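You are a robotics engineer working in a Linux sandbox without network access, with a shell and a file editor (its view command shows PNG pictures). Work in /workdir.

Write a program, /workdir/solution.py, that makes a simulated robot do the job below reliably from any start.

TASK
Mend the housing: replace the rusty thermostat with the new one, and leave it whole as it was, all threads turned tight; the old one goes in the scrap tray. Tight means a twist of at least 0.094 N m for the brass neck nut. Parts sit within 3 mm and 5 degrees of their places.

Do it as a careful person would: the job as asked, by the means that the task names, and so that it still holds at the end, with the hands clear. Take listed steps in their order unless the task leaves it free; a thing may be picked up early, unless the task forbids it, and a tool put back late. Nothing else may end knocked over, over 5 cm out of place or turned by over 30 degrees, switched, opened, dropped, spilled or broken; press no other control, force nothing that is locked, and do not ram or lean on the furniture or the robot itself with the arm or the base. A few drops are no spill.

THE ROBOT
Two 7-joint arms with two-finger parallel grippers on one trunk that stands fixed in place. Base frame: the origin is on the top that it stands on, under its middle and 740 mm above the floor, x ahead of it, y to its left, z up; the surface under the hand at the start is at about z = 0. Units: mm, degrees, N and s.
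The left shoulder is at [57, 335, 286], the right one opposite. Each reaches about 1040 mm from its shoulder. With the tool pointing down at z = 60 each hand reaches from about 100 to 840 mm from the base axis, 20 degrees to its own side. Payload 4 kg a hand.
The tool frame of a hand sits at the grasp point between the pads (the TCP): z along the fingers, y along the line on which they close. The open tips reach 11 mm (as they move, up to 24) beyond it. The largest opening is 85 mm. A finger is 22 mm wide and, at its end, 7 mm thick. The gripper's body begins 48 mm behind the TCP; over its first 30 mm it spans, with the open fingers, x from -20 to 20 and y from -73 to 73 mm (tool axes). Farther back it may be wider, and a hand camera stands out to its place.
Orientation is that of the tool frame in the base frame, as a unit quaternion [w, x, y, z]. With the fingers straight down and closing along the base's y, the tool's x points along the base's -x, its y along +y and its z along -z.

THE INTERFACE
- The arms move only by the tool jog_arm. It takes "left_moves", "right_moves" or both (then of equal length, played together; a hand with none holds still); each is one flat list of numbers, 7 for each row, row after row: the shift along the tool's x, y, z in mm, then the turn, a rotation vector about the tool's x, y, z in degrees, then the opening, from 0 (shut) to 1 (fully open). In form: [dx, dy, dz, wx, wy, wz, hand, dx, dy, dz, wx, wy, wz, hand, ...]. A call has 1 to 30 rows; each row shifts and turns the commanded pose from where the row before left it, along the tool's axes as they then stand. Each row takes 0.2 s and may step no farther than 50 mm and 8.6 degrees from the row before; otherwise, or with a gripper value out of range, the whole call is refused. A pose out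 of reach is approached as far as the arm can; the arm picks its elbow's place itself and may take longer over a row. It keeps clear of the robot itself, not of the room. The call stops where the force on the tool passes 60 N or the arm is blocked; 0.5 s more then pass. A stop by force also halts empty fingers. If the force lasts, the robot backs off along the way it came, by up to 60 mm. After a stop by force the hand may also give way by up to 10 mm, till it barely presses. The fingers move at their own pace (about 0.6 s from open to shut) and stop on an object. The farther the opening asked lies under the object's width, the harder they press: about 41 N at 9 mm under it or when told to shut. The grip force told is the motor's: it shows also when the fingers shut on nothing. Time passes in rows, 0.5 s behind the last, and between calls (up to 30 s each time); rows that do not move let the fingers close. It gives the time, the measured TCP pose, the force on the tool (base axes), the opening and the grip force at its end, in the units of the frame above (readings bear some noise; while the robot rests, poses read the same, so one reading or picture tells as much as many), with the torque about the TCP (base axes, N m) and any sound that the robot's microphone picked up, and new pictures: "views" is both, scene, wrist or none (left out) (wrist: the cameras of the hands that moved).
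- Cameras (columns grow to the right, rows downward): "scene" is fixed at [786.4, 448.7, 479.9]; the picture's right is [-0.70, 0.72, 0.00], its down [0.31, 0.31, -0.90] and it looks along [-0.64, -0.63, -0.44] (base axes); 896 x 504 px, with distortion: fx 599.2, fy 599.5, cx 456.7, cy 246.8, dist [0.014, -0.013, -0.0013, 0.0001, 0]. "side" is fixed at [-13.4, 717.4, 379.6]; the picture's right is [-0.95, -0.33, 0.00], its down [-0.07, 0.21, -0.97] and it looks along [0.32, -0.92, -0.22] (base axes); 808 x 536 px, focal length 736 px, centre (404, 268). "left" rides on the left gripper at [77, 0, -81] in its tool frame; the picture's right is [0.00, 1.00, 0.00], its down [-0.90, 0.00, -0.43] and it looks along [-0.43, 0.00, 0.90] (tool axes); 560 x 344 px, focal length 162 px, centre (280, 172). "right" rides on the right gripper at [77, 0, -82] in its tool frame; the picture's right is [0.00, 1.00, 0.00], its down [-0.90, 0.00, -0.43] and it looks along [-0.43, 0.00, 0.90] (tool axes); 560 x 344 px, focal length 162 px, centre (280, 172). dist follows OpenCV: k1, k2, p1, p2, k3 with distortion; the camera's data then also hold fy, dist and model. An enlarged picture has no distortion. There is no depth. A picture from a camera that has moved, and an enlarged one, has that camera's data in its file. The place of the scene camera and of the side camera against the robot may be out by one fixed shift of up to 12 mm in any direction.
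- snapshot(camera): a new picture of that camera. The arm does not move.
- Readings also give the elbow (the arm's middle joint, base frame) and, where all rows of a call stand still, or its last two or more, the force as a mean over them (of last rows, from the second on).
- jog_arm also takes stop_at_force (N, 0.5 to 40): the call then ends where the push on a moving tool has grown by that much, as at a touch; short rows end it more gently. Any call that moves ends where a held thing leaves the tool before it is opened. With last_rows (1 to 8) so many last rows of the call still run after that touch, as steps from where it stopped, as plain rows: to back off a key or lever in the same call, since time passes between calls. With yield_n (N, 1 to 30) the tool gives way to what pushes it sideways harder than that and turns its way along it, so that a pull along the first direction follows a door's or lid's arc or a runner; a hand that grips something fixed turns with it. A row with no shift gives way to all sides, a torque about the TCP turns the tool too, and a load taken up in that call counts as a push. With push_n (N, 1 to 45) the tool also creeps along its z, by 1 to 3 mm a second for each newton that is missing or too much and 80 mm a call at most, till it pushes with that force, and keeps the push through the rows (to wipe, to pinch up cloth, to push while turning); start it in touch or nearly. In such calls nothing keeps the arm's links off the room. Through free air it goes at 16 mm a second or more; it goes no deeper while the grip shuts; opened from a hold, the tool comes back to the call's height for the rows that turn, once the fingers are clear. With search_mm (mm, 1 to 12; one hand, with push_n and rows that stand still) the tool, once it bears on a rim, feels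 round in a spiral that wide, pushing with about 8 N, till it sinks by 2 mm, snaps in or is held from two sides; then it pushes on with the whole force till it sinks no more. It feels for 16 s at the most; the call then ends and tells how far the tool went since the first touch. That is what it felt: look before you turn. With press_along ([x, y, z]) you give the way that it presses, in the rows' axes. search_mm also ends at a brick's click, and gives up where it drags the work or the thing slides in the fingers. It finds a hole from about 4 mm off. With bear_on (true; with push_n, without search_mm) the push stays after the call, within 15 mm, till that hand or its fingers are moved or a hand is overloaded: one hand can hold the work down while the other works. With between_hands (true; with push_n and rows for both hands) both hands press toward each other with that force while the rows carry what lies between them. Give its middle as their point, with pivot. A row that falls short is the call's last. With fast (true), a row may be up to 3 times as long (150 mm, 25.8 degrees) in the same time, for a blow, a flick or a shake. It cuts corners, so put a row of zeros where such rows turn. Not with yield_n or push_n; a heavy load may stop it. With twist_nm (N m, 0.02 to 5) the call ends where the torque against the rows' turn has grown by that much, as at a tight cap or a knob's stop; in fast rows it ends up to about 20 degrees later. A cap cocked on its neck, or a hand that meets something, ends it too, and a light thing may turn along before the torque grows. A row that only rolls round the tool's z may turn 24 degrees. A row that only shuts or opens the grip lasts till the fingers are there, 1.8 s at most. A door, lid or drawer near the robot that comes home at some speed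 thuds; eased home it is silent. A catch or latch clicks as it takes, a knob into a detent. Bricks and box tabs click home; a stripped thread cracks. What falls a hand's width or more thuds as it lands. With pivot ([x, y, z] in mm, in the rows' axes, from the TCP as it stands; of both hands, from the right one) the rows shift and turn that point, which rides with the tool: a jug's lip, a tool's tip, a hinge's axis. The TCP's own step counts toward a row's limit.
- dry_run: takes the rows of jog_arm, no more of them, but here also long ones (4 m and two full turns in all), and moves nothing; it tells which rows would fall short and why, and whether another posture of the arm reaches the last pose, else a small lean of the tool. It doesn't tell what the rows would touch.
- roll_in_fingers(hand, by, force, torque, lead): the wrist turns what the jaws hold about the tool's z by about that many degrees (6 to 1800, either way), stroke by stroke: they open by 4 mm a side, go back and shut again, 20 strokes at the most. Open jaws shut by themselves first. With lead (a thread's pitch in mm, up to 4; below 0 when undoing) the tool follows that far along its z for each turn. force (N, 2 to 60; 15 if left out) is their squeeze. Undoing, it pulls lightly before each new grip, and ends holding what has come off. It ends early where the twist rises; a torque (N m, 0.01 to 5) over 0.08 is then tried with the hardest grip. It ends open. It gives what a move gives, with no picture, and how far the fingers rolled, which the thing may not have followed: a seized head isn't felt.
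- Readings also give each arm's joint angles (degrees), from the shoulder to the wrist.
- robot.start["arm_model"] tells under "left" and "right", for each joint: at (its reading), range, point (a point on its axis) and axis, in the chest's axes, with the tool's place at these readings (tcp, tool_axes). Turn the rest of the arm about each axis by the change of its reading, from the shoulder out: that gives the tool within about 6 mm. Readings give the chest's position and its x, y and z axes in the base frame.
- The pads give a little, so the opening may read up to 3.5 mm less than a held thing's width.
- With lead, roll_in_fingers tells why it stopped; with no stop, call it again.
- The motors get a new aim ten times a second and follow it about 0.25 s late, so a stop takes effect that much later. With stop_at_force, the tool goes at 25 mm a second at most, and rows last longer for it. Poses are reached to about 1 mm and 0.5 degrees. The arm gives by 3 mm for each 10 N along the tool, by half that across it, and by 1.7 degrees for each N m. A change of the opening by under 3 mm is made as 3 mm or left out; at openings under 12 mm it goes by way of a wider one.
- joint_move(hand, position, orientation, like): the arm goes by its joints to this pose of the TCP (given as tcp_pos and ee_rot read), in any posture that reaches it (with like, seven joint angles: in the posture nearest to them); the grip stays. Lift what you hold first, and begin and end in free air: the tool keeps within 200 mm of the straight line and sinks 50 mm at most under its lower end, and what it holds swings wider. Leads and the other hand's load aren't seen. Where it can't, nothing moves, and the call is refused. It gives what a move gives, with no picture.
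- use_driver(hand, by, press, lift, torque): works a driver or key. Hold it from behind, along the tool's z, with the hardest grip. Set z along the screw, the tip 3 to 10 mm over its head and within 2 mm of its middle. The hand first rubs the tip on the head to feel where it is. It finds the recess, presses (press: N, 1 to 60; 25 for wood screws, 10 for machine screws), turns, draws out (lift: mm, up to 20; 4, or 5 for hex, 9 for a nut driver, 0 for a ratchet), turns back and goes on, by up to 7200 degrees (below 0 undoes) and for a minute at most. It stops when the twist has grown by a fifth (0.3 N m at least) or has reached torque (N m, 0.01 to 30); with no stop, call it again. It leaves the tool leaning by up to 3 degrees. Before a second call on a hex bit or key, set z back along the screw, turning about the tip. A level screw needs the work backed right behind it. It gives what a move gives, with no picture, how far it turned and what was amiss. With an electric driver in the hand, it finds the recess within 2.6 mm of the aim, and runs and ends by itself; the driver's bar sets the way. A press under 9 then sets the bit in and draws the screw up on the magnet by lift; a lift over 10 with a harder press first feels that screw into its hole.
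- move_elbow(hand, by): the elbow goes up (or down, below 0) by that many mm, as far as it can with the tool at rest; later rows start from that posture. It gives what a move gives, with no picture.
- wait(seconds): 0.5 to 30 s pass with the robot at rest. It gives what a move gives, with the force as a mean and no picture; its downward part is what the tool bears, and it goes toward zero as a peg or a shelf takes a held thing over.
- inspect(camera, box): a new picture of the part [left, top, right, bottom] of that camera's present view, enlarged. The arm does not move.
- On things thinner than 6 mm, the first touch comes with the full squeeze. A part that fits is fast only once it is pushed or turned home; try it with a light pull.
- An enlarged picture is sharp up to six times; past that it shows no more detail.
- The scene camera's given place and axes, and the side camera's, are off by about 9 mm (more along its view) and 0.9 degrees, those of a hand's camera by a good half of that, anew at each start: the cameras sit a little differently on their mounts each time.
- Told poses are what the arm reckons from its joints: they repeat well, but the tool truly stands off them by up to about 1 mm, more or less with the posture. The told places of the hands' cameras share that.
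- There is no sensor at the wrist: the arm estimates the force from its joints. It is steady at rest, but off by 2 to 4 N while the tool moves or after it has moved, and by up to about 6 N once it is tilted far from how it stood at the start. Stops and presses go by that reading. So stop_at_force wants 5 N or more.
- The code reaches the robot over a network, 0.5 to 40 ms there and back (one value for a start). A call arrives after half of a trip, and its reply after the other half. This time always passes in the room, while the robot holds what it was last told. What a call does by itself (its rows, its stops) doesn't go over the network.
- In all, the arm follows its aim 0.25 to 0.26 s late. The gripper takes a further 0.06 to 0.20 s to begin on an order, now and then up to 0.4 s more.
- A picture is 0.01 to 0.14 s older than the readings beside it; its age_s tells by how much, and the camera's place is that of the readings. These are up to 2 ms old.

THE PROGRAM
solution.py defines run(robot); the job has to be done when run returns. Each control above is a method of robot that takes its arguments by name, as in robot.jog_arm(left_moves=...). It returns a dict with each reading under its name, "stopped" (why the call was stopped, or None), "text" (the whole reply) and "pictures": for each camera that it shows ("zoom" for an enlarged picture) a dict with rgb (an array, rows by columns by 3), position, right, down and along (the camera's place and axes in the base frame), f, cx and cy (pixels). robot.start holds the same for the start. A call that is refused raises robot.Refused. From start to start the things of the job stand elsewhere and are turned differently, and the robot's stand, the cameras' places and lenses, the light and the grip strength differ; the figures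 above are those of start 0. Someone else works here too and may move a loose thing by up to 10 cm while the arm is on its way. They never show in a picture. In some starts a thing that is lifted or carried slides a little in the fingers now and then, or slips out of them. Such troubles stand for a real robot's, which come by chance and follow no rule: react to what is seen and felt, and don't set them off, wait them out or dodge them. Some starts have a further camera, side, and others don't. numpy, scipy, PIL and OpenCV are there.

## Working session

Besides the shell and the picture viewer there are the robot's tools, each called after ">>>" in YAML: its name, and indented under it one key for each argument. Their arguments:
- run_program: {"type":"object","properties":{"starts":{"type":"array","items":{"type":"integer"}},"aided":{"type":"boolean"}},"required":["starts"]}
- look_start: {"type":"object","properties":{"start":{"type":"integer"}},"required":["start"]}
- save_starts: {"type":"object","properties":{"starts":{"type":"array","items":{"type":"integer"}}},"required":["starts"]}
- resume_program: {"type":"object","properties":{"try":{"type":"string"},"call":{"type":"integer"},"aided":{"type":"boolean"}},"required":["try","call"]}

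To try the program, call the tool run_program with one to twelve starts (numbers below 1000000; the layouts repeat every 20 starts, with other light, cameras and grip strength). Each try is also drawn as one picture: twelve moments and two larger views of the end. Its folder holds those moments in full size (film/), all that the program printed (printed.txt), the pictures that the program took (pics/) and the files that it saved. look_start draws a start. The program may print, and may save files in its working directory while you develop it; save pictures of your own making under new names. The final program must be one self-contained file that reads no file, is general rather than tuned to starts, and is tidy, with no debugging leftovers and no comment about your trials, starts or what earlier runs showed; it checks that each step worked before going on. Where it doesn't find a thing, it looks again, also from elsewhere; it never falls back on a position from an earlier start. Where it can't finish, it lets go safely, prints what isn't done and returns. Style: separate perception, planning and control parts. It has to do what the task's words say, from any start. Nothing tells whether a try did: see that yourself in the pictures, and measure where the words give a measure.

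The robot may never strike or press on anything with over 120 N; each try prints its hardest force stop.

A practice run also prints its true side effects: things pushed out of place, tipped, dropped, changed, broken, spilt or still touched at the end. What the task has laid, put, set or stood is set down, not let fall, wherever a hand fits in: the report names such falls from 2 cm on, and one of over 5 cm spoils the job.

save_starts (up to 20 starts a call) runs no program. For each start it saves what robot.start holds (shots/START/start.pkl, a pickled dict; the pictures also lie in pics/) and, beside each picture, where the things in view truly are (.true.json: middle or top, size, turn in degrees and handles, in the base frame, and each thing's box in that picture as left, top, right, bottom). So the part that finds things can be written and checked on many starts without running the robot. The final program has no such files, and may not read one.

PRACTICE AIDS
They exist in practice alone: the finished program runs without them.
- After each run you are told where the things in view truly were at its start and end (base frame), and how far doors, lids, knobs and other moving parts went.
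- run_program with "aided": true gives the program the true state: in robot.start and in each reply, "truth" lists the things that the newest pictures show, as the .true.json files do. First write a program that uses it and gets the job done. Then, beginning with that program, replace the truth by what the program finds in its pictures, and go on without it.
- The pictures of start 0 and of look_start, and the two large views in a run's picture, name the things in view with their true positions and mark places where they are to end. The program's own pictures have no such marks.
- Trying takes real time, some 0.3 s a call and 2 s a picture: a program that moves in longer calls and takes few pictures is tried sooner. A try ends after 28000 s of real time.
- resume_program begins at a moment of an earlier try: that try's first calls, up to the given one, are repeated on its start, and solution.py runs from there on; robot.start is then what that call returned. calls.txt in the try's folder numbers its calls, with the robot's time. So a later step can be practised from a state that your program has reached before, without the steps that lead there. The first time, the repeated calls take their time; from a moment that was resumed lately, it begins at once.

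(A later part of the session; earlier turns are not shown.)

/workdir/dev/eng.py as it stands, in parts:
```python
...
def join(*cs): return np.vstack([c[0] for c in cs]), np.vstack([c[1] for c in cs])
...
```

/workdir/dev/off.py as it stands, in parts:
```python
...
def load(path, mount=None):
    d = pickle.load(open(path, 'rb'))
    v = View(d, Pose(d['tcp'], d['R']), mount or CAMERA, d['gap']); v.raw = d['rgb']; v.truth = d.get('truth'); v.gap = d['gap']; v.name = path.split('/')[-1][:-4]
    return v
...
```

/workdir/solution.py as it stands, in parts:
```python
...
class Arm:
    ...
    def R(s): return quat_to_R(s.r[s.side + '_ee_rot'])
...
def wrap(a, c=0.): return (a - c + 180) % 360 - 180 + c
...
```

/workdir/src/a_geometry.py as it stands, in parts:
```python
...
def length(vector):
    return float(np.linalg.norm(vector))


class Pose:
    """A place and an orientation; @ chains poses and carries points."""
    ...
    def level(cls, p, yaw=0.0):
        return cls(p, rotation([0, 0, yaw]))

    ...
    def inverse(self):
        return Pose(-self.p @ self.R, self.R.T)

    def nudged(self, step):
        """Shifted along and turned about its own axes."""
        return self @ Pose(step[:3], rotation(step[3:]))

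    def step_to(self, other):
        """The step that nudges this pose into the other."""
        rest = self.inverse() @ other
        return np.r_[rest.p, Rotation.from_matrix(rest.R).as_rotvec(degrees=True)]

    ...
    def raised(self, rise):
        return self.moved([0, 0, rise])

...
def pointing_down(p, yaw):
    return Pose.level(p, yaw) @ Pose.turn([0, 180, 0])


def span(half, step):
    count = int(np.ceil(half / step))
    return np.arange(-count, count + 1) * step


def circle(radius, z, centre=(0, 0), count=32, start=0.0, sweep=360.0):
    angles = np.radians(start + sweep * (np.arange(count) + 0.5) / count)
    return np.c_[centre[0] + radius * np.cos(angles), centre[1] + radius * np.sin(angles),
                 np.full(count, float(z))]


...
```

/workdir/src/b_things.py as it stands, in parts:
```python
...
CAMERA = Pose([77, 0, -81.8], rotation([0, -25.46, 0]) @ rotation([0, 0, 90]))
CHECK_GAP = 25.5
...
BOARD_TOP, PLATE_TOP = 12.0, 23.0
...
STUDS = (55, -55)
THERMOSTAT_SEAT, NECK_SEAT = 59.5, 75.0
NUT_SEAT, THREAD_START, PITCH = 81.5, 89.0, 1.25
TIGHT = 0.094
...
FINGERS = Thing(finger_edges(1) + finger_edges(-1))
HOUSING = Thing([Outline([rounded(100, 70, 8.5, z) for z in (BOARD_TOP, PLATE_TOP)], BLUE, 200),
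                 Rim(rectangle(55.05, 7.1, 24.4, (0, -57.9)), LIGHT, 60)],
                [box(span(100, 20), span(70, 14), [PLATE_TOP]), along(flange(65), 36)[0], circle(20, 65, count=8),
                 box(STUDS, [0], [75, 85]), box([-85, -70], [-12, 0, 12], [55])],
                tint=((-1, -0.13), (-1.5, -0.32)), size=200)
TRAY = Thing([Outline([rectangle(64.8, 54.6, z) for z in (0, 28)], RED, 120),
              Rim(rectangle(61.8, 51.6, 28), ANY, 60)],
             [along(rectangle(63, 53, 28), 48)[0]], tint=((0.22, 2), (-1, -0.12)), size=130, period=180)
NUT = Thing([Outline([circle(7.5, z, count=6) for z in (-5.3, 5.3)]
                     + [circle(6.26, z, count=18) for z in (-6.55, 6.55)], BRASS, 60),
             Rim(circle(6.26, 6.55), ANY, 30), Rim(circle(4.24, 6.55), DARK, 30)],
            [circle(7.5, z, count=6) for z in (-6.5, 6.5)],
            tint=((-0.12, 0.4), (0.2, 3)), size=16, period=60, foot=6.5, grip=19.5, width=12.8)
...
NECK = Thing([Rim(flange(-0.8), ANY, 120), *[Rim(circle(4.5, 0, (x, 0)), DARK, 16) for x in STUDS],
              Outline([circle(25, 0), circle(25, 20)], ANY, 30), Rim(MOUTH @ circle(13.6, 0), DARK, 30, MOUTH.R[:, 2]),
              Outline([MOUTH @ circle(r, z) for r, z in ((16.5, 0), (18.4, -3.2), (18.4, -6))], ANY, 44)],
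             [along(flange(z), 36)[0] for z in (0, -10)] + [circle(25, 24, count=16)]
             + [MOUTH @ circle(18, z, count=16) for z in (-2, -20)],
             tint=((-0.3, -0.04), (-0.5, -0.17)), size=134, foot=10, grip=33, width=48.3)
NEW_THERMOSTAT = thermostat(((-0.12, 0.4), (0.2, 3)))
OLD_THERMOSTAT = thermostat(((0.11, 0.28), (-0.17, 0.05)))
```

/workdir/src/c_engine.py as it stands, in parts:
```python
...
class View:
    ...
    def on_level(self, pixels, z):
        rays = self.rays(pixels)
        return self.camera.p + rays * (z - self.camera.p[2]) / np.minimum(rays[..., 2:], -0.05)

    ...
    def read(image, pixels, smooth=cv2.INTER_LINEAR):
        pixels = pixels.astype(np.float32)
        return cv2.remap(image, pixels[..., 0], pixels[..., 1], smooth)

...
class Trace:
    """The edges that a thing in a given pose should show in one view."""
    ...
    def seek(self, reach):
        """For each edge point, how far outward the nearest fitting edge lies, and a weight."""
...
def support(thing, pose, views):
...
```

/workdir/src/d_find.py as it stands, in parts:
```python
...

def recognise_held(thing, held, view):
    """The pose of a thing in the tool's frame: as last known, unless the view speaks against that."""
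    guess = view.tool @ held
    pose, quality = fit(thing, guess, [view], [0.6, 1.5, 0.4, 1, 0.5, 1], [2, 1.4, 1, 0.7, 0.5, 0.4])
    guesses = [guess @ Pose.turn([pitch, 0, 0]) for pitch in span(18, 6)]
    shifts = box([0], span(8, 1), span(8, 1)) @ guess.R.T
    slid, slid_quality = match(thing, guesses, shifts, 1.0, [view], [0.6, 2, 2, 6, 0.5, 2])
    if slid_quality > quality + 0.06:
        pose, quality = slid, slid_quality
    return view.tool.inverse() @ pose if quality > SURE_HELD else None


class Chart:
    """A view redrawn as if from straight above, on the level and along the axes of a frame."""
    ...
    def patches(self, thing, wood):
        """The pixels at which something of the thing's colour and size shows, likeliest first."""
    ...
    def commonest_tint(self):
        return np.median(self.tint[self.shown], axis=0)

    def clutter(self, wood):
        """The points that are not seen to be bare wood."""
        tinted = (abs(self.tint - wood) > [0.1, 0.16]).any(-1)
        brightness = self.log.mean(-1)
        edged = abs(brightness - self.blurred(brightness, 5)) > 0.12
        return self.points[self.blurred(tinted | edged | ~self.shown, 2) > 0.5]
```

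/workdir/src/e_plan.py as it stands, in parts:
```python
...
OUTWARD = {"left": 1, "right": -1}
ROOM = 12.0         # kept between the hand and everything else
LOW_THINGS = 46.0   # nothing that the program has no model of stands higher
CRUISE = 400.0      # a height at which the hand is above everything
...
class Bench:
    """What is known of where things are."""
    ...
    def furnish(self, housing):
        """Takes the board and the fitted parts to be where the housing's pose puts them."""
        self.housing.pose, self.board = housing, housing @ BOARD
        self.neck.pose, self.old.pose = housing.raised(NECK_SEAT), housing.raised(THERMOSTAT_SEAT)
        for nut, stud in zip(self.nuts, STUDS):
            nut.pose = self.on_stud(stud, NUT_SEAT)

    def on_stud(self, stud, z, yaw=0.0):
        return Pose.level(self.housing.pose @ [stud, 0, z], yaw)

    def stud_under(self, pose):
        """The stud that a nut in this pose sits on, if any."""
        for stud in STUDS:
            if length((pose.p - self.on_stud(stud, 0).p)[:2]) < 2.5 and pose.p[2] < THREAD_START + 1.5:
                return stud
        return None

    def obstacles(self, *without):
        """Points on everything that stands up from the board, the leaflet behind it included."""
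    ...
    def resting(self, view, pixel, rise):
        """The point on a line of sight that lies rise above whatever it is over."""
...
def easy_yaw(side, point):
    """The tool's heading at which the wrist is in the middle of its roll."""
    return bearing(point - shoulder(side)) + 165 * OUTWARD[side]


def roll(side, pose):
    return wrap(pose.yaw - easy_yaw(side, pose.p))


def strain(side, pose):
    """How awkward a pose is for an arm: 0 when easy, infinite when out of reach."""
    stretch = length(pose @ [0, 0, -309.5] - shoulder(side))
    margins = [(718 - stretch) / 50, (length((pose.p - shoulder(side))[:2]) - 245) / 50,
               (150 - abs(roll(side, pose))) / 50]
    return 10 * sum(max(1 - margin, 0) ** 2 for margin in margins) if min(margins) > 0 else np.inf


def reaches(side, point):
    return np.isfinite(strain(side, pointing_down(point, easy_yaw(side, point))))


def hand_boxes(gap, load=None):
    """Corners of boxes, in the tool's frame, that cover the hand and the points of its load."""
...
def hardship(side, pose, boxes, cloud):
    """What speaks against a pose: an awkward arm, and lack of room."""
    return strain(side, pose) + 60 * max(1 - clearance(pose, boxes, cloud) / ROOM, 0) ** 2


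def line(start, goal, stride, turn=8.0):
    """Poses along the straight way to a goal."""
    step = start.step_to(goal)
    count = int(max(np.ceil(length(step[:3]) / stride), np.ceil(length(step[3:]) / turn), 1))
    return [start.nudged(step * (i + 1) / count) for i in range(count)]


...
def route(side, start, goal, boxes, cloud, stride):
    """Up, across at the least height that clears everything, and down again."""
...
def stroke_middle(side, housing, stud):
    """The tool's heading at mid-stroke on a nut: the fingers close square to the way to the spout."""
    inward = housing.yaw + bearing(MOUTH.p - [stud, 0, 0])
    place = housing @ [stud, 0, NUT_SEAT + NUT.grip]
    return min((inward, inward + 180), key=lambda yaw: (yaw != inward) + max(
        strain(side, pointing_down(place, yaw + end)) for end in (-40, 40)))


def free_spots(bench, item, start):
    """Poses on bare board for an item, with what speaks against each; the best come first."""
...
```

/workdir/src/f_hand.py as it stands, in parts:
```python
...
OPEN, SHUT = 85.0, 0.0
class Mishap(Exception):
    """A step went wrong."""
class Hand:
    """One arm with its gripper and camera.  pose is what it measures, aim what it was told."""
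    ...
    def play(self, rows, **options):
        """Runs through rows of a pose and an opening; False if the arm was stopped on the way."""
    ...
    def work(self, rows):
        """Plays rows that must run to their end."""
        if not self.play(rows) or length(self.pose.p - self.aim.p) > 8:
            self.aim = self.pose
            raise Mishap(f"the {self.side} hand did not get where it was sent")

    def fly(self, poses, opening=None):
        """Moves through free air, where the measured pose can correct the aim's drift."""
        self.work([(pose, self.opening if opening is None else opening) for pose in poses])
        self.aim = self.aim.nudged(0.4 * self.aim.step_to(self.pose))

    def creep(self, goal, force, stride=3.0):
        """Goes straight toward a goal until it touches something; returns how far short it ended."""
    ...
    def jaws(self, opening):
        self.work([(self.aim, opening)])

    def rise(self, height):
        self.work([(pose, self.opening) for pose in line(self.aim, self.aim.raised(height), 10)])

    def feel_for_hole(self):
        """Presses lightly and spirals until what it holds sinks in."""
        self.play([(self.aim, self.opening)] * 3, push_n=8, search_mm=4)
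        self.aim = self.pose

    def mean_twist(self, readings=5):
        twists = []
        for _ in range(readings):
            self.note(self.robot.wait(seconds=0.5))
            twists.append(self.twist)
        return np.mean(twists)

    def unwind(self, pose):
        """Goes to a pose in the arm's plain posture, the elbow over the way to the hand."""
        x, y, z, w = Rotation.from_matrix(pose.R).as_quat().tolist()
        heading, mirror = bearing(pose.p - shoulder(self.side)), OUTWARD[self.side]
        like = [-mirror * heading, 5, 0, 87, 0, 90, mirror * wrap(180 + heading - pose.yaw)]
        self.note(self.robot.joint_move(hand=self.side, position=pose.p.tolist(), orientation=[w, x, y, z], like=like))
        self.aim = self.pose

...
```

```bash
cd /workdir && cat >> src/f_hand.py <<'EOF'


class Spanner:
    """A hand that turns a nut in strokes of one flat; way is 1 to undo it and -1 to do it up."""

    def __init__(self, hand, place, yaw, middle):
        self.hand, self.place, self.yaw, self.middle = hand, np.array(place, float), yaw, middle

    def turn(self, by, opening=SHUT, stride=20):
        """Rows that turn about the nut, and follow its thread while they grip it."""
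        count, rows = int(np.ceil(abs(by) / stride - 1e-6)), []
        for _ in range(count):
            self.yaw += by / count
            self.place[2] += PITCH * by / count / 360 if opening == SHUT else 0
            rows.append((pointing_down(self.place, self.yaw), opening))
        return rows

    def regrip(self, way, stride=20):
        here = pointing_down(self.place, self.yaw)
        back = self.turn(-60 * way, NUT.opening - 2, stride)
        return [(here, NUT.opening - 2), *back, (back[-1][0], SHUT)]

    def finish_stroke(self, way):
        rest = self.middle + 30 * way - self.yaw
        if abs(rest) > 0.5:
            self.hand.work(self.turn(rest))

    def strokes(self, way, count):
        for done in range(0, count, 3):
            self.hand.work([row for _ in range(min(count - done, 3)) for row in self.regrip(way) + self.turn(60 * way)])
            if abs(self.hand.gap - NUT.width) > 0.8:
                raise Mishap("the nut does not follow the fingers")

    def comes_away(self):
        """Pulls lightly; if the nut holds on, the hand goes back."""
        hand = self.hand
        here, height = hand.aim, hand.pose.p[2]
        hand.work([(here.raised(4), SHUT)])
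        if hand.pose.p[2] - height > 2.2:
            return True
        hand.work([(here, SHUT)])
        return False

    def turn_home(self, wedge):
        """Turns on in small steps until the nut's twist has wedged the jaws open by that much."""
        narrowest = min(self.hand.gap, NUT.width + 0.4)
        for _ in range(160):
            if self.yaw < self.middle - 29:
                self.hand.work(self.regrip(-1, 6))
            self.hand.work(self.turn(-6, stride=6))
            narrowest = min(narrowest, self.hand.gap)
            if self.hand.gap > narrowest + wedge:
                return
        raise Mishap("the nut does not get tight")
EOF
cat > src/g_worker.py <<'EOF'


class Worker:
    """Looks and handles with one hand at a time, and keeps the bench's record up to date."""

    def __init__(self, robot):
        self.hands = [Hand(robot, side) for side in OUTWARD]
        self.hand, self.bench = self.hands[0], Bench()
        self.load = None    # the item in the fingers
        self.held = None    # its pose in the tool's frame

    # ---- getting about

    def boxes(self, opening):
        if self.load:
            return hand_boxes(self.load.thing.width, self.held @ self.load.thing.bulk)
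        return hand_boxes(opening)

    def go(self, goal, opening=None):
        hand = self.hand
        opening = hand.opening if opening is None or self.load else opening
        poses = route(hand.side, hand.aim, goal, self.boxes(max(opening, hand.gap)),
                      self.bench.obstacles(self.load), 24 if self.load else 44)
        hand.fly(poses, opening)

    def easiest(self, tools, opening, *without):
        """The cost and index of the best of some tool poses; the earlier are slightly preferred."""
        hand, cloud, boxes = self.hand, self.bench.obstacles(self.load, *without), self.boxes(opening)
        return min((hardship(hand.side, tool, boxes, cloud) + 0.1 * index
                    + 0.02 * abs(roll(hand.side, tool) - roll(hand.side, hand.aim)), index)
                   for index, tool in enumerate(tools))

    def park(self, hand):
        place = np.array([260, 550 * OUTWARD[hand.side], CRUISE + 20])
        hand.fly(line(hand.aim, hand.aim.raised(place[2] - hand.aim.p[2]), 40))
        hand.unwind(pointing_down(place, easy_yaw(hand.side, place)))

    def use_hand_for(self, *points):
        """Changes hands if only the other one reaches all the points."""
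        other = self.hands[self.hand is self.hands[0]]
        if self.load or all(reaches(self.hand.side, point) for point in points):
            return
        if all(reaches(other.side, point) for point in points):
            self.park(self.hand)
            self.hand = other
            if other.mount is CAMERA:
                self.calibrate(self.bench.housing.pose)

    # ---- looking

    def find_housing(self):
        """The housing's rough pose, from high above the table."""
        hand = self.hand
        hand.fly(line(hand.aim, hand.aim.raised(CRUISE + 20 - hand.aim.p[2]), 40), CHECK_GAP)
        for x, y in ((330, 40), (470, -20), (420, 220), (330, -150), (560, 100)):
            station = np.array([x, y, CRUISE])
            hand.unwind(pointing_down(station, easy_yaw(hand.side, station) - 110 * OUTWARD[hand.side]))
            view = hand.look()
            for pixel in Chart(view, Pose([450, 0, PLATE_TOP]), 400, 550).patches(HOUSING, USUAL_WOOD)[:4]:
                guess = Pose(view.on_level(pixel, PLATE_TOP) - [0, 0, PLATE_TOP])
                pose = recognise(HOUSING, guess, [hand.look(guess.p, 170)], 65, rise=6, tilt=0.7, sure=0.72)
                if pose:
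                    return Pose.level([*pose.p[:2], 0], pose.yaw)
        raise Mishap("the housing is not to be seen")

    def calibrate(self, housing):
        """Finds how the camera sits on the hand from views of the housing; returns the housing's pose."""
        hand, sightings, fingers = self.hand, [], []
        stations = [(0, 70, 300, -110)] + [(0, 0, 195, turn) for turn in range(-120, 121, 60)] + [(-60, 40, 270, 30)]
        for x, y, z, turn in stations:
            place = housing @ [x, y, z]
            self.go(pointing_down(place, easy_yaw(hand.side, place) + turn * OUTWARD[hand.side]), CHECK_GAP)
            view = hand.look(housing @ [0, 0, PLATE_TOP], 120)
            pose = recognise(HOUSING, housing, [view], 25, turn=4, rise=10, tilt=1, sure=0.6)
            if pose:
                sightings.append((view, pose))
            if y:
                view = hand.look(hand.pose @ [11, 0, 5], 22)
                view.clear[:] = 1
                shifts = box([0], span(3, 0.5), span(4, 0.5)) @ view.tool.R.T
                fingers.append((view, *match(FINGERS, [view.tool], shifts, 0.5, [view], [1, 1, 1, 0.5, 0.5, 0.5])))
        *finger_sighting, quality = max(fingers, key=lambda entry: entry[2])
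        while len(sightings) >= 4:
            mount, pose, errors = calibrate(sightings, finger_sighting if quality > SURE else None)
            if errors.max() < 0.9:
                hand.mount = mount
                return pose
            del sightings[errors.argmax()]
        raise Mishap("the views of the housing do not agree")

    def stations(self):
        """Takes the hand to one place after another from which it overlooks the board."""
        board = self.bench.board
        for x, y, z in ((0, 20, 340), (-190, 0, 280), (190, 0, 280), (0, -120, 300), (0, 60, 300)):
            turns = (90, 270, 0, 180) if y < 50 else (270, 0, 180, 90)
            for tool in (pointing_down(board @ [x, y, z], board.yaw + turn) for turn in turns):
                if strain(self.hand.side, tool) < 15:
                    self.go(tool, 14)
                    yield self.hand.look()
                    break

    def survey_board(self):
        """Notes the board's colour, and where it is bare."""
        chart = Chart(next(self.stations()), self.bench.board.raised(BOARD_TOP), 300, 150)
        self.bench.wood = chart.commonest_tint()
        self.bench.clutter = chart.clutter(self.bench.wood)

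    def examine(self, item, guess, loose, **options):
        view = self.hand.look(guess.p, 0.55 * item.thing.size + loose + 8)
        return recognise(item.thing, guess, [view], loose, **options)

    def search(self, item):
        """Looks for an item from where the hand is, and then from elsewhere."""
        bench, thing = self.bench, item.thing
        twins = [other.pose.p for other in bench.items if other.pose and other.thing is thing and other is not item]
        for view in itertools.chain([self.hand.look()], self.stations()):
            chart = Chart(view, bench.board.raised(BOARD_TOP + thing.foot), 460, 300)
            for pixel in chart.patches(thing, bench.wood)[:5]:
                guess = Pose.level(bench.resting(view, pixel, thing.foot), 0)
                pose = self.examine(item, guess, thing.size / 4 + 6)
                if pose and all(length(pose.p - twin) > thing.size / 2 for twin in twins):
                    return pose
        raise Mishap(f"{item} is not to be seen")

    def track_housing(self):
        """Measures the housing from where the hand is; what is on it moves with it."""
        bench = self.bench
        known = bench.housing.pose
        guess = Pose.level([*known.p[:2], 0], known.yaw)
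        pose = recognise(HOUSING, guess, [self.hand.look(guess @ [0, 0, PLATE_TOP], 120)], 5, turn=2, rise=0.5, tilt=0.15)
        bench.move_housing(pose or self.search(bench.housing))
        if not pose:
            raise Mishap("the housing had to be found again")

    def locate(self, item, goal=None):
        """Brings the open hand over an item and measures it; returns the tool's pose for gripping it."""
        thing = item.thing
        for _ in range(4):
            item.pose = item.pose or self.search(item)
            self.use_hand_for(*[pose @ [0, 0, thing.grip] for pose in (item.pose, goal) if pose])
            holds = [hold for hold in thing.holds() if thing.period < 360 or not goal
                     or np.isfinite(strain(self.hand.side, goal @ hold))] or thing.holds()
            cost, index = self.easiest([item.pose @ hold for hold in holds], thing.opening, item)
            if not np.isfinite(cost):
                raise Mishap(f"{item} is out of reach")
            tool = item.pose @ holds[index]
            top = max((item.pose @ thing.bulk)[:, 2].max(), LOW_THINGS)
            self.go(tool.nudged([0, 0, -max(top + ROOM + 26 - tool.p[2], 30), 0, 0, 0]), thing.opening)
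            item.pose = self.examine(item, item.pose, 12)
            if item.pose:
                seen = min((item.pose @ hold for hold in thing.holds()), key=lambda pose: length(tool.step_to(pose)))
                if length(tool.step_to(seen)) < 6:
                    return seen
        raise Mishap(f"{item} does not stay in view")

    # ---- handling

    def grip(self, item, tool):
        """Comes down along the tool's axis with a light touch, and shuts the fingers on an item."""
        hand = self.hand
        back = (tool.inverse() @ hand.aim.p)[2]
        hand.fly(line(hand.aim, tool.nudged([0, 0, back, 0, 0, 0]), 20))
        if hand.creep(tool, 7, stride=5) > 2:
            raise Mishap(f"the hand met something on its way to {item}")
        hand.jaws(SHUT)
        if abs(hand.gap - item.thing.width) > 1.3:
            raise Mishap(f"the fingers did not close well on {item}")

    def take_up(self, item, pose, height):
        """Lifts the item that the fingers have closed on."""
        self.load, self.held = item, self.hand.aim.inverse() @ pose
        self.hand.creep(self.hand.aim.raised(height), 20, stride=5)
        self.check_hold()

    def pick(self, item, goal=None):
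        if self.load is not item:
            tool = self.locate(item, goal)
            self.grip(item, tool)
            self.take_up(item, item.pose, 30)

    def still_holds(self):
        if self.load and abs(self.hand.gap - self.load.thing.width) > 3:
            self.load.pose, self.load = None, None
        return self.load is not None

    def check_hold(self):
        """Makes sure that the load is in the fingers, and measures how it sits there."""
        item = self.load
        if not self.still_holds():
            raise Mishap(f"{item} has left the fingers")
        view = self.hand.look(self.hand.pose @ self.held.p, 0.5 * item.thing.size + 10)
        held = recognise_held(item.thing, self.held, view)
        if not held:
            raise Mishap(f"it is not clear how {item} sits in the fingers")
        self.held = held

    def tool_for(self, pose):
        return pose @ self.held.inverse()

    def easiest_turn(self, goal, period):
        """The cost and pose of the easiest among the goal's equivalent headings."""
        goals = [goal @ Pose.level((0, 0, 0), turn) for turn in range(0, 360, period)]
        cost, index = self.easiest([self.tool_for(pose) for pose in goals], SHUT, self.bench.housing)
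        return cost, goals[index]

    def lower(self, goal):
        """Lowers the load from above its goal until it bears; returns how far above the goal that was."""
        hand, tool = self.hand, self.tool_for(goal)
        hand.fly(line(hand.aim, tool.raised(hand.aim.p[2] - tool.p[2]), 10))
        return hand.creep(tool.raised(-8), 6) - 8

    def release(self):
        """Lets go, rises, and looks where the item has come to rest."""
        hand, item = self.hand, self.load
        item.pose = hand.pose @ self.held
        hand.jaws(item.thing.opening)
        self.load = None
        hand.rise(35)
        item.pose = self.examine(item, item.pose, 6, turn=15)
        if not item.pose:
            raise Mishap(f"{item} is not where it was put")

    def set_down(self, goal):
        self.go(self.tool_for(goal).raised(25))
        self.check_hold()
        if abs(self.lower(goal)) > 4:
            self.bench.clutter = np.vstack([self.bench.clutter, goal.p])
            raise Mishap(f"{self.load} did not touch down where it should")
        self.release()

    def lay_aside(self):
        """Sets the load down on a bare part of the board."""
        options = []
        for cost, spot in free_spots(self.bench, self.load, self.hand.aim.p):
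            if options and cost > min(options, key=lambda option: option[0])[0]:
                break
            trouble, spot = self.easiest_turn(spot, self.load.thing.period)
            if np.isfinite(trouble):
                options.append((cost + trouble, spot))
        if not options:
            raise Mishap(f"there is no room for {self.load}")
        self.set_down(min(options, key=lambda option: option[0])[1])

    def fit_in(self, seat, depth, rim):
        """Lowers the load into a seat, given in the housing's frame, and keeps hold of it.

        It is clear of the housing at depth above the seat, and would bear on a rim at rim above it.
        """
        bench = self.bench
        self.go(self.tool_for(bench.housing.pose @ seat).raised(depth + ROOM))
        self.track_housing()
        self.check_hold()
        goal = bench.housing.pose @ seat
        high = self.lower(goal)
        if rim / 2 < high < depth + 3:
            self.hand.feel_for_hole()
            high = (self.hand.pose @ self.held.p - goal.p)[2]
        if not -4 < high < max(rim / 2, 2):
            raise Mishap(f"{self.load} does not go into its place")

    def recover(self):
        """Gets clear after a mishap: with the load, if it is still held."""
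        hand = self.hand
        if not self.still_holds() and hand.opening == SHUT:
            hand.play([(hand.aim, min(hand.gap + 12, OPEN))])
        if hand.aim.p[2] < 200:
            hand.creep(hand.aim.raised(25 if self.load else 60), 25, stride=5)
EOF
python - <<'EOF'
e = open('/workdir/src/e_plan.py').read()
e = e.replace('''    def on_stud(self''', '''    def move_housing(self, pose):
        change = pose @ self.housing.pose.inverse()
        for item in self.items[1:]:
            if item.pose and length((item.pose.p - self.housing.pose.p)[:2]) < 65:
                item.pose = change @ item.pose
        self.housing.pose = pose

    def on_stud(self''')
open('/workdir/src/e_plan.py', 'w').write(e)
e = open('/workdir/src/b_things.py').read()
e = e.replace("tint=((-1, -0.13), (-1.5, -0.32)), size=200)", "tint=((-1, -0.13), (-1.5, -0.32)), size=200, foot=-BOARD_TOP)")
open('/workdir/src/b_things.py', 'w').write(e)
EOF
cat > src/h_job.py <<'EOF'
# ---------------------------------------------------------------- the job

STROKES = round((THREAD_START - NUT_SEAT) / PITCH * 6)


def get_ready(worker):
    bench = worker.bench
    for hand in worker.hands:
        if hand is not worker.hand:
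            worker.park(hand)
    bench.furnish(worker.find_housing())
    bench.furnish(worker.calibrate(bench.housing.pose))
    worker.survey_board()
    for item in (bench.tray, bench.new):
        item.pose = worker.search(item)


def look_at_stud(worker, nut, stud):
    """Brings the hand over a stud and measures the nut on it; returns the heading at mid-stroke."""
    bench = worker.bench
    place = bench.on_stud(stud, THREAD_START + NUT.grip + 28).p
    worker.use_hand_for(place)
    middle = stroke_middle(worker.hand.side, bench.housing.pose, stud)
    worker.go(pointing_down(place, middle), NUT.opening)
    worker.track_housing()
    view = worker.hand.look(bench.on_stud(stud, NUT_SEAT + 3).p, 20)
    nut.pose = recognise_on_stud(bench.on_stud(stud, NUT_SEAT), view)
    if not nut.pose:
        raise Mishap(f"{nut} is not on its stud")
    return middle


def grip_on_stud(worker, nut, stud, lead=0):
    """Grips the nut on a stud by those flats that are nearest to lead degrees past mid-stroke."""
    middle = look_at_stud(worker, nut, stud)
    yaw = wrap(nut.pose.yaw + 90, middle + lead, 60)
    place = nut.pose.p + [0, 0, NUT.grip]
    worker.grip(nut, pointing_down(place, yaw))
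    return Spanner(worker.hand, place, yaw, middle)


def strokes_to_top(nut):
    return round((THREAD_START - nut.pose.p[2]) / PITCH * 6)


def take_nut_off(worker, nut):
    stud = nut.pose and worker.load is not nut and worker.bench.stud_under(nut.pose)
    if stud:
        spanner = grip_on_stud(worker, nut, stud)
        spanner.finish_stroke(1)
        spanner.strokes(1, min(strokes_to_top(nut), STROKES) - 5)
        for _ in range(16):
            if spanner.comes_away():
                break
            spanner.strokes(1, 1)
        else:
            raise Mishap(f"{nut} does not come off")
        worker.take_up(nut, worker.hand.aim @ NUT.holds()[0].inverse(), 15)
    worker.pick(nut)
    worker.lay_aside()


def take_neck_off(worker):
    worker.survey_board()
    worker.pick(worker.bench.neck)
    worker.lay_aside()


def in_tray(bench):
    return bench.old.pose and (abs(bench.tray.pose.inverse() @ bench.old.pose.p) < [42, 32, 33]).all()


def place_in_tray(worker):
    """The easiest pose for the old thermostat on the tray's floor."""
    tray = worker.bench.tray.pose
    options = []
    for offset in box(span(26, 13), span(16, 16), [4 + OLD_THERMOSTAT.foot]):
        cost, pose = worker.easiest_turn(Pose.level(tray @ offset, tray.yaw), 45)
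        options.append((cost + 0.3 * length(offset[:2]), pose))
    cost, pose = min(options, key=lambda option: option[0])
    if not np.isfinite(cost):
        raise Mishap("the scrap tray is out of reach")
    return pose


def scrap_old_thermostat(worker):
    bench = worker.bench
    bench.tray.pose = bench.tray.pose or worker.search(bench.tray)
    worker.pick(bench.old, bench.tray.pose)
    worker.go(worker.tool_for(place_in_tray(worker)).raised(45))
    bench.tray.pose = worker.examine(bench.tray, bench.tray.pose, 10, turn=8, tilt=0.5)
    if not bench.tray.pose:
        raise Mishap("the scrap tray is not where it was")
    worker.set_down(place_in_tray(worker))
    if not in_tray(bench):
        raise Mishap(f"{bench.old} is not in the tray")


def sits_in(bench, item, height):
    off = bench.housing.pose.raised(height).inverse() @ item.pose
    return length(off.p[:2]) < 2.6 and abs(off.p[2]) < 1.8 and off.tilt < 2.5


def fit_part(worker, item, height, depth, rim):
    bench = worker.bench
    worker.pick(item, bench.housing.pose.raised(height))
    _, goal = worker.easiest_turn(bench.housing.pose.raised(height), item.thing.period)
    worker.fit_in(bench.housing.pose.inverse() @ goal, depth, rim)
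    worker.release()
    worker.track_housing()
    if not sits_in(bench, item, height):
        raise Mishap(f"{item} does not sit right")


def start_thread(worker, nut, stud):
    """Puts a nut on its stud and turns it back, then forth, until a pull shows that it has caught."""
    bench = worker.bench
    worker.pick(nut, bench.on_stud(stud, THREAD_START))
    hand = worker.hand
    middle = stroke_middle(hand.side, bench.housing.pose, stud)
    upright = pointing_down((0, 0, 0), middle) @ worker.held
    worker.fit_in(bench.housing.pose.inverse() @ bench.on_stud(stud, THREAD_START, upright.yaw), 2.5, 2.5)
    for _ in range(3):
        axis = hand.aim @ worker.held
        turns = [*np.arange(10, 31, 20), *np.arange(10, -31, -20)]
        start = wrap(hand.aim.yaw, middle) - middle
        hand.work([(worker.tool_for(axis.raised(-1.2) @ Pose.level((0, 0, 0), turn - start)), SHUT) for turn in turns])
        hand.work([(hand.aim.raised(1), SHUT)])
        spanner = Spanner(hand, [*axis.p[:2], THREAD_START + NUT.grip - 0.2], middle - 30, middle)
        if not spanner.comes_away():
            nut.pose, worker.load = bench.on_stud(stud, THREAD_START), None
            return spanner
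        hand.creep(hand.aim.raised(-12), 6)
        hand.feel_for_hole()
    raise Mishap(f"{nut} does not catch its thread")


def screw_nut_on(worker, nut, stud):
    if worker.load is not nut and nut.pose and worker.bench.stud_under(nut.pose) == stud:
        spanner = grip_on_stud(worker, nut, stud)
        if spanner.comes_away():
            worker.take_up(nut, nut.pose.raised(4), 15)
            raise Mishap(f"{nut} had not caught its thread")
        spanner.finish_stroke(-1)
        spanner.strokes(-1, STROKES - strokes_to_top(nut) - 8)
    else:
        spanner = start_thread(worker, nut, stud)
        spanner.strokes(-1, STROKES - 3)
    spanner.turn_home(0.45)
    worker.hand.jaws(NUT.opening)
    worker.hand.rise(35)


def tighten_nut(worker, nut, stud):
    hand = worker.hand
    spanner = grip_on_stud(worker, nut, stud, lead=15)
    spanner.turn_home(0.8)
    loaded = spanner.hand.mean_twist()
    spanner.hand.jaws(NUT.opening)
    twist = loaded - spanner.hand.mean_twist()
    spanner.hand.rise(35)
    look_at_stud(worker, nut, stud)
    print(f"{nut}: {twist:.2f} N m, {nut.pose.p[2] - NUT_SEAT:.1f} mm above its seat")
    if twist < TIGHT or nut.pose.p[2] > NUT_SEAT + 1.5:
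        raise Mishap(f"{nut} is not tight on its seat")


def steps(bench):
    """The job: what each step is called, the function that does it, and its arguments."""
    nuts = list(zip(bench.nuts, STUDS))
    return [("find the housing, the tray and the new thermostat", get_ready, ()),
            *[(f"take {nut} off", take_nut_off, (nut,)) for nut in bench.nuts],
            ("take the outlet neck off", take_neck_off, ()),
            ("put the rusty thermostat in the scrap tray", scrap_old_thermostat, ()),
            ("fit the new thermostat", fit_part, (bench.new, THERMOSTAT_SEAT, 29, 4)),
            ("fit the outlet neck", fit_part, (bench.neck, NECK_SEAT, 20, 20)),
            *[(f"screw {nut} on", screw_nut_on, (nut, stud)) for nut, stud in nuts],
            *[(f"tighten {nut}", tighten_nut, (nut, stud)) for nut, stud in nuts]]


def persist(worker, name, step, arguments, tries=6):
    """Does a step, and gets clear and does it again after each mishap; False if it never works."""
    for attempt in range(tries):
        try:
            if attempt:
                worker.recover()
            if attempt % 3 == 2 and worker.load:
                worker.lay_aside()
            step(worker, *arguments)
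            return True
        except (Mishap, worker.hand.robot.Refused) as mishap:
            print(f"While trying to {name}: {mishap}")
    return False


def withdraw(worker):
    """Sets down what is still held, and takes the hand up and away."""
    worker.recover()
    if worker.load:
        worker.lay_aside()
    worker.hand.fly(line(worker.hand.aim, worker.hand.aim.raised(max(300 - worker.hand.aim.p[2], 0)), 30))


def run(robot):
    worker = Worker(robot)
    remaining = steps(worker.bench)
    while remaining and persist(worker, *remaining[0]):
        del remaining[0]
    persist(worker, "get the hand clear", withdraw, ())
    print("Not done: " + "; ".join(name for name, _, _ in remaining) if remaining else "The housing is mended.")
EOF
python - <<'EOF'
e = open('/workdir/src/d_find.py').read()
e = e.replace('''def recognise_held(''', '''def recognise_on_stud(seat, view):
    """The pose of a nut anywhere on the thread above its seat; else None."""
    guesses = [seat @ Pose.level((0, 0, 0), angle) for angle in span(30, 10)]
    shifts = box(span(1.4, 0.7), span(1.4, 0.7), np.arange(0, THREAD_START - NUT_SEAT + 1, 0.7))
    pose, _ = match(NUT, guesses, shifts, 0.7, [view], [1, 1, 2, 1, 1, 10])
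    upright = Pose.level([*seat.p[:2], pose.p[2]], pose.yaw)
    pose, quality = fit(NUT, upright, [view], [0.4, 0.4, 2, 0.5, 0.5, 3], [2, 1.4, 1, 0.7, 0.5, 0.4])
    return pose if quality > SURE else None


def recognise_held(''')
open('/workdir/src/d_find.py', 'w').write(e)
EOF
cat > dev/build.py <<'EOF'
import glob, sys
src = '\n\n'.join(open(f).read().strip('\n') + '\n' for f in sorted(glob.glob('/workdir/src/[a-z]_*.py')))
for extra in sys.argv[1:]: src += '\n\n' + open(f'/workdir/dev/{extra}.py').read()
compile(src, 'solution.py', 'exec'); open('/workdir/solution.py', 'w').write(src); print(len(src.split('\n')), 'lines')
EOF
cat > dev/harness.py <<'EOF'
# ---- dev harness
import pickle, traceback
np.set_printoptions(precision=1, suppress=True, linewidth=220)
LOG = open('log.txt', 'w', buffering=1); ST = dict(t=0, n=0, calls=0, truth=None, q=0)
def say(*a): print(f"[{ST['t']:.0f}s c{ST['calls']}]", *a, file=LOG)
_print = print
def print(*a, **k):
    if 'file' not in k: _print(f"[{ST['t']:.0f}s c{ST['calls']} v{ST['n']}]", *a); _print('!!', *a, file=LOG)
    else: _print(*a, **k)
class Spy:
    def __init__(s, r): s.r = r; s.start = r.start; s.Refused = r.Refused
    def __getattr__(s, name):
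        f = getattr(s.r, name)
        def g(**k):
            r = f(**k); ST['calls'] += 1; ST['t'] = r.get('t', ST['t']); ST['last'] = r
            if r.get('pictures'): ST['truth'] = r.get('truth'); ST['pic'] = r['pictures']
            snd = [l for l in r['text'].split('\n') if 'sound' in l or 'heard' in l or 'reach' in l or 'short' in l]
            if snd: print('NOTE', snd)
            if r.get('stopped'): say('  stop:', r['stopped'][:110])
            if name == 'joint_move': say('  joints', r[k['hand'] + '_joint angles'], r[k['hand'] + '_tcp_pos'])
            return r
        return g
_look = Hand.look
def look(self, point=None, radius=0.):
    v = _look(self, point, radius); ST['n'] += 1; v.n = ST['n']; v.truth = ST['truth']
    pic = list(ST['pic'].values())[0]; v.raw = pic['rgb']
    pickle.dump(dict(jpg=cv2.imencode('.png', pic['rgb'])[1], f=pic['f'], cx=pic['cx'], cy=pic['cy'], tcp=self.pose.p, R=self.pose.R, gap=self.gap, mount=(self.mount.p, self.mount.R), truth=v.truth), open(f'v{v.n:03d}.pkl', 'wb'))
    return v
Hand.look = look
NAMES = {id(HOUSING): 'water housing', id(TRAY): 'scrap tray', id(NUT): 'brass neck nut', id(NECK): 'outlet neck', id(NEW_THERMOSTAT): 'new thermostat', id(OLD_THERMOSTAT): 'rusty thermostat', id(FINGERS): 'fingers'}
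CENTRE = {'water housing': [0, 0, 48.5], 'scrap tray': [0, 0, 14], 'outlet neck': [0, .5, 31.5]}
def overlay(thing, pose, view, text):
    im = view.raw[..., ::-1].copy(); t = Trace(thing, pose, view); near = max(.35, 1 / t.scale); f, w = t.seek(near)
    for u, vis, a, b in zip(t.pixels, t.visible, f, w):
        if np.abs(u).max() < 1e4 and vis: cv2.circle(im, tuple(np.round(u * 16).astype(int)), 16, (0, 255, 0) if b > .5 and abs(a) < near * t.scale else (0, 0, 255), -1, cv2.LINE_AA, 4)
    cv2.putText(im, text, (5, 40), 0, 0.55, (0, 255, 255), 1, cv2.LINE_AA); cv2.imwrite(f'o{view.n:03d}.jpg', im)
def tell(tag, thing, pose, view, guess):
    name = NAMES[id(thing)]; p = pose or ST['best']; q = support(thing, p, [view]); err = ''
    c = p @ CENTRE.get(name, [0, 0, 0]); T = [t for t in view.truth or [] if t['name'] == name and 'centre' in t]
    if T:
        t = min(T, key=lambda t: length(c - t['centre'])); err = f"err {c - t['centre']} {wrap(p.yaw - t['yaw'], 0, thing.period):.1f} truetilt {t['tilt']}"
    say(f'  v{view.n} {tag} {name} {"ok" if pose else "NONE"} q{q:.2f} {p.p} yaw {p.yaw:.1f} tilt {p.tilt:.1f} d{p.p - guess.p} {err}')
    overlay(thing, p, view, f'{name} q{q:.2f} {"" if pose else "NONE"}')
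_match = match
def match(thing, guesses, shifts, grain, views, *a, **k):
    r = _match(thing, guesses, shifts, grain, views, *a, **k); ST['best'] = r[0]
    if thing is FINGERS: say(f'  v{views[0].n} fingers q{r[1]:.2f}', views[0].tool.step_to(r[0])); overlay(thing, r[0], views[0], '')
    return r
_rec, _held, _stud, _cal = recognise, recognise_held, recognise_on_stud, calibrate
def recognise(thing, guess, views, *a, **k):
    p = _rec(thing, guess, views, *a, **k); tell('see', thing, p, views[0], guess); return p
def recognise_held(thing, held, view):
    h = _held(thing, held, view); tell('held', thing, h and view.tool @ h, view, view.tool @ held); say('     held step', h and held.step_to(h), h and h.p); return h
def recognise_on_stud(seat, view):
    p = _stud(seat, view); tell('stud', NUT, p, view, seat); return p
def calibrate(s, f=None):
    r = _cal(s, f); say('  calib', CAMERA.step_to(r[0]).round(2), r[1].p, round(r[1].yaw, 2), 'errors', [round(e, 2) for e in r[2].tolist()], 'fingers', bool(f)); return r
def traced(cls, name, after):
    f = getattr(cls, name)
    def g(self, *a, **k):
        r = f(self, *a, **k); say(name, after(self, r, a)); return r
    setattr(cls, name, g)
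def hs(h): return f'{h.side[0]} {h.pose.p} yaw {h.pose.yaw:.1f} off {h.pose.p - h.aim.p} gap {h.gap} j {np.round(h.joints).astype(int)}'
traced(Hand, 'creep', lambda h, r, a: f'short {r:.1f} {hs(h)}')
traced(Hand, 'feel_for_hole', lambda h, r, a: hs(h))
traced(Hand, 'jaws', lambda h, r, a: f"{a[0]:.0f} gap {h.gap} force {ST['last'][h.side + '_finger_force']}")
traced(Hand, 'mean_twist', lambda h, r, a: f'{r:.2f}')
traced(Worker, 'go', lambda w, r, a: hs(w.hand))
traced(Worker, 'lower', lambda w, r, a: f'high {r:.1f}')
traced(Spanner, 'comes_away', lambda s, r, a: f'{r} {s.hand.pose.p}')
traced(Spanner, 'strokes', lambda s, r, a: f'{a} {hs(s.hand)}')
traced(Spanner, 'turn_home', lambda s, r, a: f'{hs(s.hand)} at {s.yaw - s.middle:.0f} z {s.place[2]:.2f}')
_persist = persist
def persist(worker, name, *a, **k):
    say('=====', name); return _persist(worker, name, *a, **k)
_run = run
def run(robot):
    try: _run(Spy(robot))
    except Exception: print(traceback.format_exc())
    print('end')
EOF
python dev/build.py harness
```

```text
1416 lines
```

>>> run_program:
  starts: [0]
  aided: true

```text
start 0: the program ran to its end; ended at 776 s after 348 calls; force stops 0; side effects: none; picture: runs/018_start0/film.png
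truly, at the start (base frame, mm): new thermostat middle [397.0, 87.0, 35.0], turned -8.0 degrees; outlet neck middle [218.0, 20.0, 107.0], turned -90.0 degrees; brass neck nut middle [217.0, 75.0, 81.0], turned -90.0 degrees; brass neck nut middle [217.0, -35.0, 81.0], turned -90.0 degrees; scrap tray top [340.0, -185.0, 16.0], turned -90.0 degrees; thermostat leaflet middle [550.0, 20.0, 133.0], turned -90.0 degrees; scrap tray middle [340.0, -185.0, 26.0], turned -90.0 degrees; water housing middle [217.0, 20.0, 49.0], turned -90.0 degrees; thermostat job board middle [290.0, 20.0, 20.0], turned -90.0 degrees
truly, at the end (base frame, mm): new thermostat middle [217.0, 20.0, 59.0], turned -90.0 degrees; outlet neck middle [218.0, 19.0, 107.0], turned -90.0 degrees; brass neck nut middle [218.0, 75.0, 81.0], turned -53.0 degrees; brass neck nut middle [217.0, -35.0, 81.0], turned -44.0 degrees; rusty thermostat middle [345.0, -186.0, 39.0], turned -89.0 degrees; scrap tray top [340.0, -185.0, 16.0], turned -90.0 degrees; water housing middle [218.0, 20.0, 49.0], turned -90.0 degrees; thermostat job board middle [290.0, 20.0, 20.0], turned -90.0 degrees; thermostat leaflet middle [550.0, 20.0, 133.0], turned -90.0 degrees; scrap tray middle [340.0, -185.0, 26.0], turned -90.0 degrees
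[747s c323 v60] the first nut: 0.17 N m, -0.7 mm above its seat
[772s c346 v64] the second nut: 0.18 N m, -0.9 mm above its seat
[776s c348 v64] The housing is mended.
[776s c348 v64] end
```

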